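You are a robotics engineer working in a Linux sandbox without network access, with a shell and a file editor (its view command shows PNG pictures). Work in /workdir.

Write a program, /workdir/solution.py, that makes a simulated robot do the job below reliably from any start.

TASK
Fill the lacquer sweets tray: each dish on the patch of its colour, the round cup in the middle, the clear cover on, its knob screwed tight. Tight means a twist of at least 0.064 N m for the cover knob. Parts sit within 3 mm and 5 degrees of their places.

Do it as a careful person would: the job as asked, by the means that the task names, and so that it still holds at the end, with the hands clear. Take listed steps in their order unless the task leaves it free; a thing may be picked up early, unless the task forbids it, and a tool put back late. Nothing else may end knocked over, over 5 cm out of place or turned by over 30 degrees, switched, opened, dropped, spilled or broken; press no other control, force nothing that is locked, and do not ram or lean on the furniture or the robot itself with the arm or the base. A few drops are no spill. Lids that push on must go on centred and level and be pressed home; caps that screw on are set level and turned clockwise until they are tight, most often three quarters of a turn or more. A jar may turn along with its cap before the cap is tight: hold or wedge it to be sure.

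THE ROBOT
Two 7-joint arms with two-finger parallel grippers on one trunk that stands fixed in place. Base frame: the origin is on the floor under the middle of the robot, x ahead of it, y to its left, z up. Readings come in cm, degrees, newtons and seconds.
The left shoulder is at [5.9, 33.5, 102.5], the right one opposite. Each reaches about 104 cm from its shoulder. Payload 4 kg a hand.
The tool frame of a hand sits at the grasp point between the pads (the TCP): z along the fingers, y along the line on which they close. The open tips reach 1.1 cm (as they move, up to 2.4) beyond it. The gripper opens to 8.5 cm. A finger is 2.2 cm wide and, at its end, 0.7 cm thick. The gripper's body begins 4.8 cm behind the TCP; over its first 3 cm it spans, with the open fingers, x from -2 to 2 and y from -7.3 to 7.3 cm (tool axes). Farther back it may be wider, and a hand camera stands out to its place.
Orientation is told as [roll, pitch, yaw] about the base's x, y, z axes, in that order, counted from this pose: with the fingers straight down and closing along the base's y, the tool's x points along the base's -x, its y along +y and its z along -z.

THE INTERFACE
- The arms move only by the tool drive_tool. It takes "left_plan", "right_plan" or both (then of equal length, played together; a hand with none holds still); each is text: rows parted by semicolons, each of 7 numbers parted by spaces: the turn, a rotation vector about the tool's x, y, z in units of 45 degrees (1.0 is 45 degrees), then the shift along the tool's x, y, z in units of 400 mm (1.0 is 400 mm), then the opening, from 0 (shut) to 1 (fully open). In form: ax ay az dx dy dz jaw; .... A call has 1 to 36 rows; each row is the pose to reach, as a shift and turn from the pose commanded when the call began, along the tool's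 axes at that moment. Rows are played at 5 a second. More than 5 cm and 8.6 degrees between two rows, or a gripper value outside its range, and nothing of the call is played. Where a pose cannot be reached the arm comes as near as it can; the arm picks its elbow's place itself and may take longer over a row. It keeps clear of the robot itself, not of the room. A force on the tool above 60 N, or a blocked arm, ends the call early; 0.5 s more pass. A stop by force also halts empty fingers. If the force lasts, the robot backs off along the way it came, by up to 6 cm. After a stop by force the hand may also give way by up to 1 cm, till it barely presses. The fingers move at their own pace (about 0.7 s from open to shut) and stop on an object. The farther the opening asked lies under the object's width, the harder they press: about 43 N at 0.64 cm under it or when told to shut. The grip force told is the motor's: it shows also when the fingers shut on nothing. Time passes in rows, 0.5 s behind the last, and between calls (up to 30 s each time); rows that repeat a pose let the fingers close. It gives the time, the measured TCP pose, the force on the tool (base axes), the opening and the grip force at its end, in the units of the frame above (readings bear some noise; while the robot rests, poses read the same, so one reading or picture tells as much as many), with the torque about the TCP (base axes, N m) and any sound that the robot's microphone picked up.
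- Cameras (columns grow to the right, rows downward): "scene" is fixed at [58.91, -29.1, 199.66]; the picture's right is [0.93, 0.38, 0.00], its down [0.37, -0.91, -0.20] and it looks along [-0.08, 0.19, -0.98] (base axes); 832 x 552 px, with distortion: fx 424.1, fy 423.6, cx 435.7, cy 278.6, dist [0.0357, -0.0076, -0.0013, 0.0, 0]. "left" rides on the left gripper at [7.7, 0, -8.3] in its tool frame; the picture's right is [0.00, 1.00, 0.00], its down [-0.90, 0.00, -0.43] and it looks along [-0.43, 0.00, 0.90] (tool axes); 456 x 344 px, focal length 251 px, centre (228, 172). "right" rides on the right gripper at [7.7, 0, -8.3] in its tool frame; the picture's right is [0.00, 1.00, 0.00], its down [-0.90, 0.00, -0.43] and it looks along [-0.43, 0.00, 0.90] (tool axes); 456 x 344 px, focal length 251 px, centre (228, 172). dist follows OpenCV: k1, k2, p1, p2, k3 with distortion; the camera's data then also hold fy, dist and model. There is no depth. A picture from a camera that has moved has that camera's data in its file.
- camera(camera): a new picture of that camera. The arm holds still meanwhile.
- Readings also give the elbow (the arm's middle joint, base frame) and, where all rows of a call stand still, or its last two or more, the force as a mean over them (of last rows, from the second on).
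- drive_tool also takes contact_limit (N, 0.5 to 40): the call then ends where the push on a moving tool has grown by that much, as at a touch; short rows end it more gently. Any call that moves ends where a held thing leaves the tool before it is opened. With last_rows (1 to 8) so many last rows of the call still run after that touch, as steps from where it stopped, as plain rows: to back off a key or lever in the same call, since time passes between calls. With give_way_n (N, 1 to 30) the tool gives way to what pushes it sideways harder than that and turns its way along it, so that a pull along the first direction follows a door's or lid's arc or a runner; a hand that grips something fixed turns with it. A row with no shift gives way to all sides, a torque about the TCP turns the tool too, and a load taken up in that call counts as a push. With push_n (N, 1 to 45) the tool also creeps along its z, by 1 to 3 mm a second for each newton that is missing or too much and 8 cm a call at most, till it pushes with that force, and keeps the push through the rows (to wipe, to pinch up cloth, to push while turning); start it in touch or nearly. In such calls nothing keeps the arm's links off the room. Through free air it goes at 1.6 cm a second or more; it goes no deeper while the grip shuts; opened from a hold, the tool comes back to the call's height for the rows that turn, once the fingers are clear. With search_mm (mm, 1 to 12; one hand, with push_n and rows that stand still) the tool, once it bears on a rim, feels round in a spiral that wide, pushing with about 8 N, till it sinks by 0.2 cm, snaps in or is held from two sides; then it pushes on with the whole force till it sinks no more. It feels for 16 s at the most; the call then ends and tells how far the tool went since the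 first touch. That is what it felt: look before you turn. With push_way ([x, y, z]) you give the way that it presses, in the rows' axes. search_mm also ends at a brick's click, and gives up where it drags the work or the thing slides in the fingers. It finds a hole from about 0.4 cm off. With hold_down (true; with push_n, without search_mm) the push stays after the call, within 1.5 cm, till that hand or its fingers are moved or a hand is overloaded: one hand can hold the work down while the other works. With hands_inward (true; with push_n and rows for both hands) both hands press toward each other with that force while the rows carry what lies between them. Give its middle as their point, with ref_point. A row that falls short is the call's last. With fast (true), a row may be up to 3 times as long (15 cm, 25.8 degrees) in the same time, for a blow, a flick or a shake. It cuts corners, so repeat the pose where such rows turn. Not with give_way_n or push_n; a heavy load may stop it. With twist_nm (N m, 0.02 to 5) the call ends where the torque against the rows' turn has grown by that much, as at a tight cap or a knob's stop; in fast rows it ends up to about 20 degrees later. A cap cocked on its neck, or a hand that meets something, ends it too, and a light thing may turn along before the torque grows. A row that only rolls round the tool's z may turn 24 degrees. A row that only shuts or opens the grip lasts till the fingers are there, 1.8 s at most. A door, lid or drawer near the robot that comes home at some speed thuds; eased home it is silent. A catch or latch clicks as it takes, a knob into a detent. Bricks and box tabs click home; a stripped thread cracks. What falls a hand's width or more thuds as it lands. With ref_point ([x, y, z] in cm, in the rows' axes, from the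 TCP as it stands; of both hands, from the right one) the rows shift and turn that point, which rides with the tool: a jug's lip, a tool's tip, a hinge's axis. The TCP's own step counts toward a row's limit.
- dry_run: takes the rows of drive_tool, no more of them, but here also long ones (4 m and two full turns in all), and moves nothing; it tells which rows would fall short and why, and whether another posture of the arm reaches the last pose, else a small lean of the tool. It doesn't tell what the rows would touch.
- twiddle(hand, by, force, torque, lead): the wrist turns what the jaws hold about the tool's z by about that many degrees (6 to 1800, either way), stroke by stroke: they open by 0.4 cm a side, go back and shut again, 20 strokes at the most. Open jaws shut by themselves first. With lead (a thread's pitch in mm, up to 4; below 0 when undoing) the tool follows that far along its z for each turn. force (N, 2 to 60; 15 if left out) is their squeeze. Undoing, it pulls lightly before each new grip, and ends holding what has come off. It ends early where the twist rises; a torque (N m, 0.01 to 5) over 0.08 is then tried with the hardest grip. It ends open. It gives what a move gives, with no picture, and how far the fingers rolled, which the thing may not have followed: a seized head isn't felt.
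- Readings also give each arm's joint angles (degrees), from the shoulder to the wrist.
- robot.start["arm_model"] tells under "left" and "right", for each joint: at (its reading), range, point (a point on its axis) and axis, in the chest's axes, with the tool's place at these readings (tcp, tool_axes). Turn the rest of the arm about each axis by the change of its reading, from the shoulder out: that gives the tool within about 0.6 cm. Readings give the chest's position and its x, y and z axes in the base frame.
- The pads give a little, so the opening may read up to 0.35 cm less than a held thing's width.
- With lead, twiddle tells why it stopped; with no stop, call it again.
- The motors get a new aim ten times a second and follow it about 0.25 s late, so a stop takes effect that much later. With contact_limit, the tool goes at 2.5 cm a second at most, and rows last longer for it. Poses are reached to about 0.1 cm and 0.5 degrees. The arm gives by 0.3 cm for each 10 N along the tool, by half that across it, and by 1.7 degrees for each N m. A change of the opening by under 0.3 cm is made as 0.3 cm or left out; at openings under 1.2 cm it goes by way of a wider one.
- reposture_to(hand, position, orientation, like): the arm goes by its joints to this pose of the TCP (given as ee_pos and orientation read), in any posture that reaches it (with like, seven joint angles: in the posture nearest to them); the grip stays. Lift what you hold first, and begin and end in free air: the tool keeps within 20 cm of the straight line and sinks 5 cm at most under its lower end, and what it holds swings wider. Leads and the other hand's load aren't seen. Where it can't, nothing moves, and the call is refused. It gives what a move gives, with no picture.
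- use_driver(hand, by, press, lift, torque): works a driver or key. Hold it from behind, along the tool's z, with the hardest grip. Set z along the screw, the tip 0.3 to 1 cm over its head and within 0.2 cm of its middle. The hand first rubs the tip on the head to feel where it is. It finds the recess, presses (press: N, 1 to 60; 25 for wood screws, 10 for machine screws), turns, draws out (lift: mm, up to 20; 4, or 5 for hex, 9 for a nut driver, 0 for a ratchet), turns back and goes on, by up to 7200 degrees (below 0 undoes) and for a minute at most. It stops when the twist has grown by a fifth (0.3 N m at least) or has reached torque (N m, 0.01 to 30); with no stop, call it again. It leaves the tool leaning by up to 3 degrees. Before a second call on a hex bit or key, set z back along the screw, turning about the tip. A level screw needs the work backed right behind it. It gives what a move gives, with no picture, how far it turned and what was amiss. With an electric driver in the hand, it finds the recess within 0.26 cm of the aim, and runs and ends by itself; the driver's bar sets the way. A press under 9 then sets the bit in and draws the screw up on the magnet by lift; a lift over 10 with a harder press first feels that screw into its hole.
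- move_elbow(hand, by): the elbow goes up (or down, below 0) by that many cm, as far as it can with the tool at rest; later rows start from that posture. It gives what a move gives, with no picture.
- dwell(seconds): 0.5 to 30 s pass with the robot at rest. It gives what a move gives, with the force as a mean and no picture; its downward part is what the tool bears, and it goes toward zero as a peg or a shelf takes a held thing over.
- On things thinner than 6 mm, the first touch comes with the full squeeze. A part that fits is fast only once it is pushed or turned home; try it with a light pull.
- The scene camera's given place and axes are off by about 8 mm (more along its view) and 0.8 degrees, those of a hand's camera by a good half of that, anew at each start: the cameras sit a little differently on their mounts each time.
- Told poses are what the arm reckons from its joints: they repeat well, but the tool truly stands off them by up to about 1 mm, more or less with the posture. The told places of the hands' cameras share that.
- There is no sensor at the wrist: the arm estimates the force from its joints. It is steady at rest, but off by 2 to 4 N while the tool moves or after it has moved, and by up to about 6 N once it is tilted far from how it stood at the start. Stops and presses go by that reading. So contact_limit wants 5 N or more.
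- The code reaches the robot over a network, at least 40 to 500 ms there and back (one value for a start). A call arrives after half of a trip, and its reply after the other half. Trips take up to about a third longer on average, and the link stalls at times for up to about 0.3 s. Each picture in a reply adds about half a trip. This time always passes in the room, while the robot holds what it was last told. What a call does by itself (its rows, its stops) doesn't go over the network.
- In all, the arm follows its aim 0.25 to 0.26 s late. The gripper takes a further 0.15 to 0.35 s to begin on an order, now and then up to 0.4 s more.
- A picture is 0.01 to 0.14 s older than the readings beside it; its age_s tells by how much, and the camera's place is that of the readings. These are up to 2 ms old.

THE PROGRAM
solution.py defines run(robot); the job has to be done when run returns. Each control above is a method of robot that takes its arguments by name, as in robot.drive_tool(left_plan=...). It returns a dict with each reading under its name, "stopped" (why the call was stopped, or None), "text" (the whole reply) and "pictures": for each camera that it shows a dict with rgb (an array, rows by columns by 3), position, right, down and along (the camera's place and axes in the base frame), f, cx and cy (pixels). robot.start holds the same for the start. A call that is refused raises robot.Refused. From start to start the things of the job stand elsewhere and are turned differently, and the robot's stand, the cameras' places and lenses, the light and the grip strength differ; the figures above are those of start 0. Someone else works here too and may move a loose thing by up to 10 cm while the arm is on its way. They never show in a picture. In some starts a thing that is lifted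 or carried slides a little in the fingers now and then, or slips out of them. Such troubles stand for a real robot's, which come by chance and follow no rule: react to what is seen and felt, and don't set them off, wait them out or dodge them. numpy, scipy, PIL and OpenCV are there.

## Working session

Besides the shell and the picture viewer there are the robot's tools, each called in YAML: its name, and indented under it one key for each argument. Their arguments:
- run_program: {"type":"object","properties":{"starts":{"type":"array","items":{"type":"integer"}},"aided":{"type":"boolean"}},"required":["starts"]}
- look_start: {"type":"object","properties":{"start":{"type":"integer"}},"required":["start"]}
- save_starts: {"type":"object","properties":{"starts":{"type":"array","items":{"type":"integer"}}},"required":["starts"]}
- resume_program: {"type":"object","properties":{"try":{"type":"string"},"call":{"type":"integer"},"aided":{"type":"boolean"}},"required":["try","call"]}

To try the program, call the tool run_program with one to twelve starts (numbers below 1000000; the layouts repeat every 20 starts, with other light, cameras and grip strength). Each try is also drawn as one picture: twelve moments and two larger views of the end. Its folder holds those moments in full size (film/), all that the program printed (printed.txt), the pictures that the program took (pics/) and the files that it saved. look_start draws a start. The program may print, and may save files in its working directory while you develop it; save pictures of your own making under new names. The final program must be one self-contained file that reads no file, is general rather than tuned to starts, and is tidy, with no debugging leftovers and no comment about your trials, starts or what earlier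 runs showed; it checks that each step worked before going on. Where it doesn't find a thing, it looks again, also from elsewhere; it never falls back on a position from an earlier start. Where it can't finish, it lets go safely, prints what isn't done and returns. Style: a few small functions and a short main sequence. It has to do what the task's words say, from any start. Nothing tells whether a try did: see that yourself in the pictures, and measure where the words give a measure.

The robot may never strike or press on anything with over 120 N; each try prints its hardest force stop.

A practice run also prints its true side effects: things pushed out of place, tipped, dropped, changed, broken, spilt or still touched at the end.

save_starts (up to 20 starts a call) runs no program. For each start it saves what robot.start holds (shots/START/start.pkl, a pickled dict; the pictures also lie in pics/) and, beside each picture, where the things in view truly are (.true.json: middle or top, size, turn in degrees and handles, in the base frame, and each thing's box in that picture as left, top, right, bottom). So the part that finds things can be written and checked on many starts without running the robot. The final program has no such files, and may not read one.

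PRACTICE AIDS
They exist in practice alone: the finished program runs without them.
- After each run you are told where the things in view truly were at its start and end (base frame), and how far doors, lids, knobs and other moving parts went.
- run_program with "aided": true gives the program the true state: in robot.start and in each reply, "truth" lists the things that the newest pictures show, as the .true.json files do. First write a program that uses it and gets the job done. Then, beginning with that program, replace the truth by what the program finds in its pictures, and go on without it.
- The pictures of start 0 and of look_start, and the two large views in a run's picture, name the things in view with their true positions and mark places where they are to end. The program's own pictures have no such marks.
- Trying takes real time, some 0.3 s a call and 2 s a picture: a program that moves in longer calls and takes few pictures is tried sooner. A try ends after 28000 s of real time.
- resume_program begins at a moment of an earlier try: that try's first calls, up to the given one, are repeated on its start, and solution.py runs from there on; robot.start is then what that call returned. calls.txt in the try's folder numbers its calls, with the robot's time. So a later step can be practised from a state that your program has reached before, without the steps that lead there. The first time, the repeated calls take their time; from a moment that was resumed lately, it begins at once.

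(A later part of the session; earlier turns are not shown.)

```bash
cd /workdir && cat src/e_travel.py src/f_job.py
```

```text
# ---------------------------------------------------------------- getting about

def routes(hand, goal, height):
    """Level ways to a goal, no lower than height, that differ in where the wrist is turned."""
    wound = hand.wound + wrap(hand.winding(goal) - hand.wound)
    wound = wound if -3 < wound < 363 else hand.winding(goal)
    start, end = (np.r_[pose[:2, 3], max(pose[2, 3], height)] for pose in (hand.pose, goal))
    for via in (end, start, (start + end) / 2, (start + end) / 2 - (8, 0, 0), (start + end) / 2 - (16, 0, 0)):
        stops = [(*start, hand.wound), (*via, hand.wound), (*via, wound), (*end, wound)]
        poses = [hand.station(*stop) for stop in stops]
        turns = np.diff([hand.bearing(pose) + hand.sign * stop[3] for pose, stop in zip(poses, stops)])
        yield poses[:1] + [pose for leg in zip(poses, poses[1:], turns) for pose in between(*leg)]


def travel(table, hand, goal):
    """Go to a pose in free air by the lowest way that keeps clear of everything."""
    other = table.hands[hand.side == 'left']
    if apart(hand.pose, goal) > 3 and apart(goal, parking(hand)) > 3:
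        park(table, other)
    points = hand_points(max(hand.width, hand.opening))
    if hand.load:
        points = np.vstack([points, apply(hand.hold, hand.load.body[hand.load.body[:, 2] < .1])])
    obstacles = table.obstacles(hand.load)
    room = lambda path: obstacles.query([apply(pose, points) for pose in path], distance_upper_bound=1.3)[0].min()
    heights = TABLE - points[:, 2].min() + np.r_[4:8:.5, 8:19:2]
    paths = (path for height in heights for path in routes(hand, goal, height))
    path = next((path for path in paths if room(path) > 1.2), None) or next(routes(hand, goal, heights[-1]))
    if path[0][2, 3] > hand.pose[2, 3] + .2:
        hand.move(path[0])
    hand.follow(between(hand.aim, path[0]) + path[1:])
    if hand.stopped or apart(hand.pose, path[-1]) > 1.5:
        raise Trouble(f'the {hand.side} hand did not get through')
    if norm(hand.pose[:3, 3] - goal[:3, 3]) > .3:
        hand.move(goal, contact_limit=10)


def parking(hand):
    return hand.station(40, 44 * hand.sign, 108, 15)


def park(table, hand):
    if norm(hand.pose[:3, 3] - parking(hand)[:3, 3]) > 3:
        travel(table, hand, parking(hand))


def nearest_hand(table, *poses):
    return min(table.hands, key=lambda hand: max(apart(hand.shoulder, pose) for pose in poses))


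def reaches(hand, pose):
    return apart(hand.shoulder, pose) < 70.4


def sweep(table, stops=((45, 22, 20), (52, 25, 100), (58, 25, 180), (52, 45, 150), (40, 44, 15), (32, 8, 20))):
    """Views of the table from many sides."""
    for hand in table.hands:
        for x, y, wound in stops:
            travel(table, hand, hand.station(x, y * hand.sign, 106, wound))
            yield table.look(hand)


def overhead(table, thing):
    """Views from above the place where a thing was last."""
    if thing.pose is not None:
        hand = min(table.hands, key=lambda hand: apart(hand.pose, thing.pose) + 99 * (not reaches(hand, thing.pose)) - 50 * bool(hand.load))
        for height, turn in ((99, 0), (104, 0), (100, 120), (100, 120)):
            travel(table, hand, hand.station(*thing.pose[:2, 3], height, 5 + (np.clip(hand.wound - 5, 0, 349) + turn) % 350))
            yield table.look(hand)


def find(table, thing):
    """Look for a thing where it was last, then all over the table, till it is seen for sure or no view is left."""
    best = 0.
    for view in itertools.chain(overhead(table, thing), sweep(table)):
        best = table.spot(view, thing, max(best, SURE - .1)) or best
        if best >= thing.sure:
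            break
    if not best:
        raise Trouble(f'the {thing.name} was not found')


def review(table, *things):
    """Look whether these things sit on their seats in the tray. The clearest view of each decides."""
    verdicts = dict.fromkeys(things, (SURE - .05, None))
    for view in overhead(table, table.tray):
        if table.spot(view, table.tray, SURE - .1):
            verdicts = {thing: max(verdicts[thing], table.rest_of(view, thing), key=itemgetter(0)) for thing in things}
        if all(score >= thing.sure and rest is not None for thing, (score, rest) in verdicts.items()):
            break
    for thing in things:
        thing.rest = verdicts[thing][1]
    table.put(table.tray, table.tray.pose)
    return all(thing.rest is not None for thing in things)


def calibrate(table, hand):
    """Find how the hand's camera truly sits, from views of the tray all round; gives the views, or None."""
    tray, views, sights = table.tray, [], []
    for shift, wound in (((-3, 5, 19), 10), ((0, -5, 12), 10), ((-4, 0, 12), 100), ((0, 5, 12), 190), ((0, -5, 19), 190)):
        travel(table, hand, hand.station(*tray.pose[:3, 3] + shift, wound))
        views.append(view := table.look(hand))
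        if table.spot(view, tray, .25):
            heights = table.hiding(view, tray)
            pose, score = fit(view, tray, tray.pose, heights, LOOSE)
            points = tray.edges.at[shows(moved(tray.edges, pose), view, heights)[1]]
            sights += [(view, points, view.project(apply(pose, points)))] * int(score > SURE)

    def misses(guess):
        for view in views:
            view.eye = view.tool @ hand.camera @ frame(guess[:3], guess[3:6])
        pose = tray.pose @ upright(*guess[6:8], 0, guess[8])
        return np.concatenate([(view.project(apply(pose, points)) - spots).ravel() for view, points, spots in sights] + [guess[:6]])

    result = least_squares(misses, np.zeros(9))
    if len(sights) < 4 or np.std(misses(result.x)) > .6:
        return None
    hand.camera = hand.camera @ frame(result.x[:3], result.x[3:6])
    table.put(tray, tray.pose @ upright(*result.x[6:8], 0, result.x[8]))
    return views


def survey(table):
    """Calibrate both cameras, find the things of the job, and map what else stands on the table."""
    first = [View(table.robot.start['pictures'][hand.side], hand) for hand in table.hands]
    if not any(table.spot(view, table.tray, .4) for view in first):
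        find(table, table.tray)
    views, round_tray = [], []
    for hand, view in zip(table.hands, first):
        for _ in range(3):
            if seen := calibrate(table, hand):
                break
            find(table, table.tray)
        else:
            raise Trouble(f'the {hand.side} camera could not be calibrated')
        view.eye = view.tool @ hand.camera
        travel(table, hand, hand.station(54, 24 * hand.sign, 104, 130))
        views += [view, table.look(hand)]
        park(table, hand)
        views.append(table.look(hand))
        round_tray += seen
    for thing in table.things[1:]:
        pose, score = max((table.search(view, thing) for view in views), key=itemgetter(1))
        thing.pose = pose if score > .4 else None
    for view in views + round_tray:
        table.carve(view)
    for thing in table.others():
        table.clear_under(thing)
    table.mapped = True
    for thing in table.things:
        if thing.pose is None:
            find(table, thing)
            table.clear_under(thing)


# ---------------------------------------------------------------- picking and placing

def grip_pose(thing, turn):
    """The level pose of a hand that grips a thing. It reaches deeper round one that lies tilted."""
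    x, y, z = apply(thing.pose, (0, 0, thing.grip))
    return upright(x, y, z + tip_length(thing.width) - tilt_of(thing.pose) / 40, yaw_of(thing.pose) + turn)


def best_turn(table, hand, thing, goal):
    """The turn of the hand against a thing that leaves it most room and keeps the wrist off its limits."""
    obstacles, points = table.obstacles(thing), hand_points(hand.opening)

    def cost(turn):
        grip = grip_pose(thing, turn)
        windings = [hand.winding(pose) for pose in ([grip] if thing.is_round else [grip, goal @ upright(0, 0, 0, turn)])]
        crowding = np.exp(-1.5 * obstacles.query(apply(grip, points))[0]).sum()
        return crowding + .3 * sum(abs(wound - 180) > 170 for wound in windings) + abs(windings[0] - hand.wound) / 5000

    return min(range(0, 360, 15) if thing.is_round else (90, 270), key=cost)


def reach_for(table, hand, thing, goal=None):
    """Bring the open fingers round a thing, after a last look from just above it."""
    for _ in range(6):
        expected, tilt = thing.pose, tilt_of(thing.pose)
        if not reaches(hand, expected) or tilt > 55:
            break
        hand.opening, over = min(thing.width + SLACK + tilt / 25, 8.5), thing.height - thing.grip + 1.5 + tilt / 15
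        turn = best_turn(table, hand, thing, goal)
        travel(table, hand, raised(grip_pose(thing, turn), over))
        if not table.spot(table.look(hand), thing, SURE - .1 * bool(thing.lean)):
            find(table, thing)
        elif norm(apply(expected, thing.body) - apply(thing.pose, thing.body), axis=1).max() < .8:
            grip, thing.touched = grip_pose(thing, turn), True
            hand.move(raised(grip, over))
            hand.move(grip, step=.3, contact_limit=7)
            if hand.pose[2, 3] - grip[2, 3] < .3 + tilt / 40:
                return
            hand.rise(over)
    raise Trouble(f'the fingers did not get round the {thing.name}')


def pick(table, hand, thing, goal=None):
    reach_for(table, hand, thing, goal)
    hand.grip(thing)
    thing.rest = None
    hand.rise(1.5)


def look_in_hand(table, hand):
    """Take a view and measure in it how the load sits in the fingers. A tilt must earn its place."""
    view, thing = table.look(hand), hand.load
    fits = [fit(view, thing, thing.pose, view.cover_heights([]), freedom, reach) for freedom in (HELD, LOOSE) for reach in (.15, .5, 1.2)]
    pose, score = max(fits, key=lambda result: result[1] - .04 * tilt_of(inv(thing.pose) @ result[0]))
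    if score > SURE - .05:
        thing.pose, hand.hold = pose, inv(hand.pose) @ pose
    return view


def carry_over(table, hand, goal, height, wound=None):
    """Carry the load to a height over its goal. A round load may arrive turned any way."""
    if not reaches(hand, goal):
        raise Trouble(f'the place for the {hand.load.name} is out of reach')
    pose = hand.placing(raised(goal, height))
    if hand.load.is_round:
        pose = hand.station(*pose[:3, 3], wound or np.clip(hand.wound, 20, 340))
    travel(table, hand, pose)


def lower(hand, goal, height=-.5):
    """Line the load up over its goal and lower it to a height, or till it bears; gives the height that it came to."""
    if hand.load.is_round:
        goal = goal @ upright(0, 0, 0, yaw_of(inv(goal) @ hand.load.pose))
    hand.move(hand.placing(raised(goal, hand.load.pose[2, 3] - goal[2, 3])))
    hand.move(hand.placing(raised(goal, height)), .3 if height > 0 else .12, contact_limit=6)
    return hand.load.pose[2, 3] - goal[2, 3]


def set_on(table, hand, base, seat, heights, wound=None):
    """Lower the load to its seat on a base, with a look at both from each of these heights; gives by how much it missed."""
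    carry_over(table, hand, base.pose @ seat, heights[0], wound)
    for looked_before, height in enumerate((*heights[1:], -.5)):
        expected = base.pose
        if not table.spot(look_in_hand(table, hand), base, SURE - .1) and not looked_before:
            find(table, base)
            return np.inf
        if apart(expected, base.pose) > (.4 if looked_before else 1):
            return np.inf
        above = lower(hand, base.pose @ seat, height)
    return abs(above)


def let_go(hand):
    hand.release()
    hand.rise(5)


def free_spots(table, thing, hands, margin=4, near=30, far=67):
    """Spots of the table that these hands reach, the best first: close to a thing, and with a margin round it."""
    cells = table.cells[:, :, 1]
    room = np.minimum(table.obstacles(thing).query(cells)[0] - thing.radius, margin)
    merit = room - 3 * np.maximum(max(thing.radius + 3, 7) - ndimage.distance_transform_edt(table.top()), 0)
    merit -= .03 * norm(cells - thing.pose[:3, 3], axis=2)
    for hand in hands:
        distance = norm(cells[..., :2] - hand.shoulder[:2, 3], axis=2)
        merit -= 9 * np.abs(distance - np.clip(distance, near, far))
    return table.cells[:, :, 0].reshape(-1, 3)[np.argsort(-merit, axis=None)]


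def set_down(table, hand, spot, wound=None):
    carry_over(table, hand, spot, 4, wound)
    look_in_hand(table, hand)
    lower(hand, spot)
    let_go(hand)


def set_aside(table, hand, *others):
    set_down(table, hand, upright(*free_spots(table, hand.load, (hand, *others))[0], yaw_of(hand.load.pose)))


def take_away(table, thing, *others):
    """Move a thing to a free spot, which these other hands reach too."""
    hand = nearest_hand(table, thing.pose)
    pick(table, hand, thing, thing.pose)
    set_aside(table, hand, *others)


def turn_over(table, hand):
    """Lay a fallen thing at a free spot, take it anew with a leaning hand, and lean the other way by a quarter turn."""
    thing, obstacles, end = hand.load, table.obstacles(hand.load), min(abs(hand.load.lean), 90) - 28

    def leaning(spot, lean, height):
        return spot @ frame((0, 0, PIVOT + height), (0, lean, 0)) @ upright(0, 0, tip_length(thing.width) - .5)

    def room(spot):
        points = [apply(leaning(spot, lean, 0), hand_points(thing.width + SLACK)) for lean in (-28, end)]
        return min(obstacles.query(np.vstack(points))[0].min(), obstacles.query(spot[:3, 3])[0] - thing.radius - 2, 3)

    places = free_spots(table, thing, [hand], 12, 48, 60)[:400:3]
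    spot = max((hand.station(*place, wound) for place in places for wound in (110, 90, 250, 270)), key=room)
    laid = spot @ upright(0, 0, 0, 90 * np.sign(thing.lean))
    set_down(table, hand, laid, hand.winding(spot))
    travel(table, hand, leaning(spot, 0, thing.height + 2.5))
    hand.move(leaning(spot, -28, thing.height + .5))
    hand.move(leaning(spot, -28, 0), .3, contact_limit=7)
    hand.grip(thing)
    hand.move(leaning(spot, -28, 3.5))
    hand.move(leaning(spot, end, 3.5))
    hand.move(leaning(spot, end, -.2), .12, contact_limit=6)
    hand.release()
    hand.move(leaning(spot, end, 8.5))
    hand.move(leaning(spot, 0, 8.5))
    thing.pose = laid


def fetch(table, thing, goal):
    """Pick a thing up, upright and level, with a hand that reaches its goal; gives that hand."""
    for _ in range(5):
        hand = nearest_hand(table, thing.pose, goal)
        if not (reaches(hand, thing.pose) and reaches(hand, goal)):
            take_away(table, thing, nearest_hand(table, goal))
            continue
        pick(table, hand, thing, goal)
        if tilt_of(hand.hold) > 3:
            set_aside(table, hand)
        elif thing.lean:
            turn_over(table, hand)
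        else:
            return hand
    raise Trouble(f'the {thing.name} could not be taken up upright')


def bring(table, thing):
    """Take a thing to its seat in the tray. A finger needs the cup's place to set a dish down."""
    if apart(thing.pose, table.tray.pose @ thing.seat) < .5 and review(table, thing):
        return
    if thing in table.dishes and table.cup.rest is not None:
        take_away(table, table.cup)
    hand = fetch(table, thing, table.tray.pose @ thing.seat)
    if not any(set_on(table, hand, table.tray, thing.seat, (4, 1.6)) < .25 for _ in range(5)):
        raise Trouble(f'the {thing.name} does not go down on its seat')
    let_go(hand)
    if not review(table, thing):
        raise Trouble(f'the {thing.name} is off its seat')


# ---------------------------------------------------------------- the knob

FIRM = .13          # N m: twice the twist that counts as tight


def lifts_cover(table, hand):
    """Raise the knob a little, see whether the cover comes with it, and lower it again."""
    cover, down = table.cover, hand.pose
    hand.rise(1.7)
    view = table.look(hand)
    pose, score = fit(view, cover, raised(cover.pose, .6), table.hiding(view, cover), LOOSE, .9)
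    if score < SURE or pose[2, 3] < cover.pose[2, 3] + .6:
        return False
    hand.move(raised(down, -.3), .15, contact_limit=6)
    return True


def start_knob(table, knob):
    """Set the knob on the cover's stud and turn it till its thread has taken."""
    hand = fetch(table, knob, table.cover.pose)
    for _ in range(5):
        if set_on(table, hand, table.cover, upright(0, 0, STUD - .18), (3,), 180 + 155 * hand.sign) < .6:
            hand.roll(300, 10, wait=3, push_n=8)
            if lifts_cover(table, hand):
                let_go(hand)
                table.things.remove(knob)
                return add_knob(table.cover, knob)
    raise Trouble('the knob does not take the thread')


def stroke(hand, cover, angle):
    """Wind back by whole flutes, and turn the knob clockwise under a push that holds the cover still.
    Gives the twist that the knob bears at the end: what the wrist loses when the fingers open."""
    hand.roll(-30 * round(((180 - hand.wound) * hand.sign + 150) / 30) - 10)
    hand.move(raised(upright(*cover.pose[:3, 3], yaw_of(hand.pose)), cover.grip + tip_length(cover.width)))
    hand.roll(10)       # takes up the wrist's own friction
    hand.grip(cover)
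    hand.roll(angle, 12, wait=3, push_n=10, twist_nm=.25)
    if hand.stopped:
        hand.roll(8, 2, wait=3, push_n=10)
    borne = hand.twist
    hand.release()
    return borne - hand.twist


def screw(table, cover, strokes=3):
    """Turn the knob for so many strokes, or till it has been firm twice running; gives the twist that it bore both times."""
    hand, twists = nearest_hand(table, cover.pose), [0.]
    reach_for(table, hand, cover)
    while len(twists) <= strokes and min(twists[-2:]) < FIRM:
        twists.append(stroke(hand, cover, 20 if twists[-1] >= FIRM else 300))
    hand.rise(5)
    return min(twists[-2:])


def tighten(table, cover):
    parts = (*table.dishes, table.cup, cover)
    if not review(table, *parts):
        close(table, cover)
    twist = screw(table, cover, 16)
    if twist < FIRM:
        raise Trouble('the knob does not come tight')
    if not review(table, *parts):
        raise Trouble('a part has come off its seat')
    return twist


# ---------------------------------------------------------------- the job

def make_safe(table):
    """Put down whatever is held and lift the hands clear."""
    for hand in table.hands:
        if hand.load:
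            set_aside(table, hand)
        elif hand.pose[2, 3] < TABLE + 12:
            hand.rise(5)


def attempt(table, step, thing):
    """Do a step, and after any trouble look for the thing and begin the step anew."""
    for again in range(5):
        try:
            if again:
                make_safe(table)
                find(table, thing)
            return step(table, thing)
        except Trouble as trouble:
            print('Trouble:', trouble)
    raise Trouble(f'gave up on the {thing.name}')


def fill(table):
    """Bring the dishes and then the cup, till all are seen on their seats together."""
    parts = sorted(table.dishes, key=lambda dish: dish.pose[1, 3]) + [table.cup]
    for _ in range(3):
        for part in parts:
            if part.rest is None:
                attempt(table, bring, part)
        if review(table, *parts):
            return
    raise Trouble('the tray does not stay filled')


def close(table, cover):
    """Put the cover on the filled tray. If it has fallen on the tray, take it off first."""
    if apart(cover.pose, table.tray.pose) < 2 * cover.radius:
        take_away(table, cover)
    fill(table)
    bring(table, cover)


def withdraw(table):
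    for _ in range(3):
        with contextlib.suppress(Trouble):
            make_safe(table)
            return [park(table, hand) for hand in table.hands]


def run(robot):
    table = Table(robot)
    try:
        survey(table)
        fill(table)
        attempt(table, start_knob, table.knob)
        attempt(table, screw, table.cover)
        attempt(table, close, table.cover)
        twist = attempt(table, tighten, table.cover)
        print(f'Done: the tray is filled and covered, and the knob bore a twist of {twist:.2f} N m.')
    except Trouble as trouble:
        missing = [thing.name for thing in (*table.dishes, table.cup, table.cover) if thing.rest is None]
        print(f'Not done, {trouble}. Not in place: {", ".join(missing) or "nothing"}. The knob is not known to be tight.')
    withdraw(table)
```

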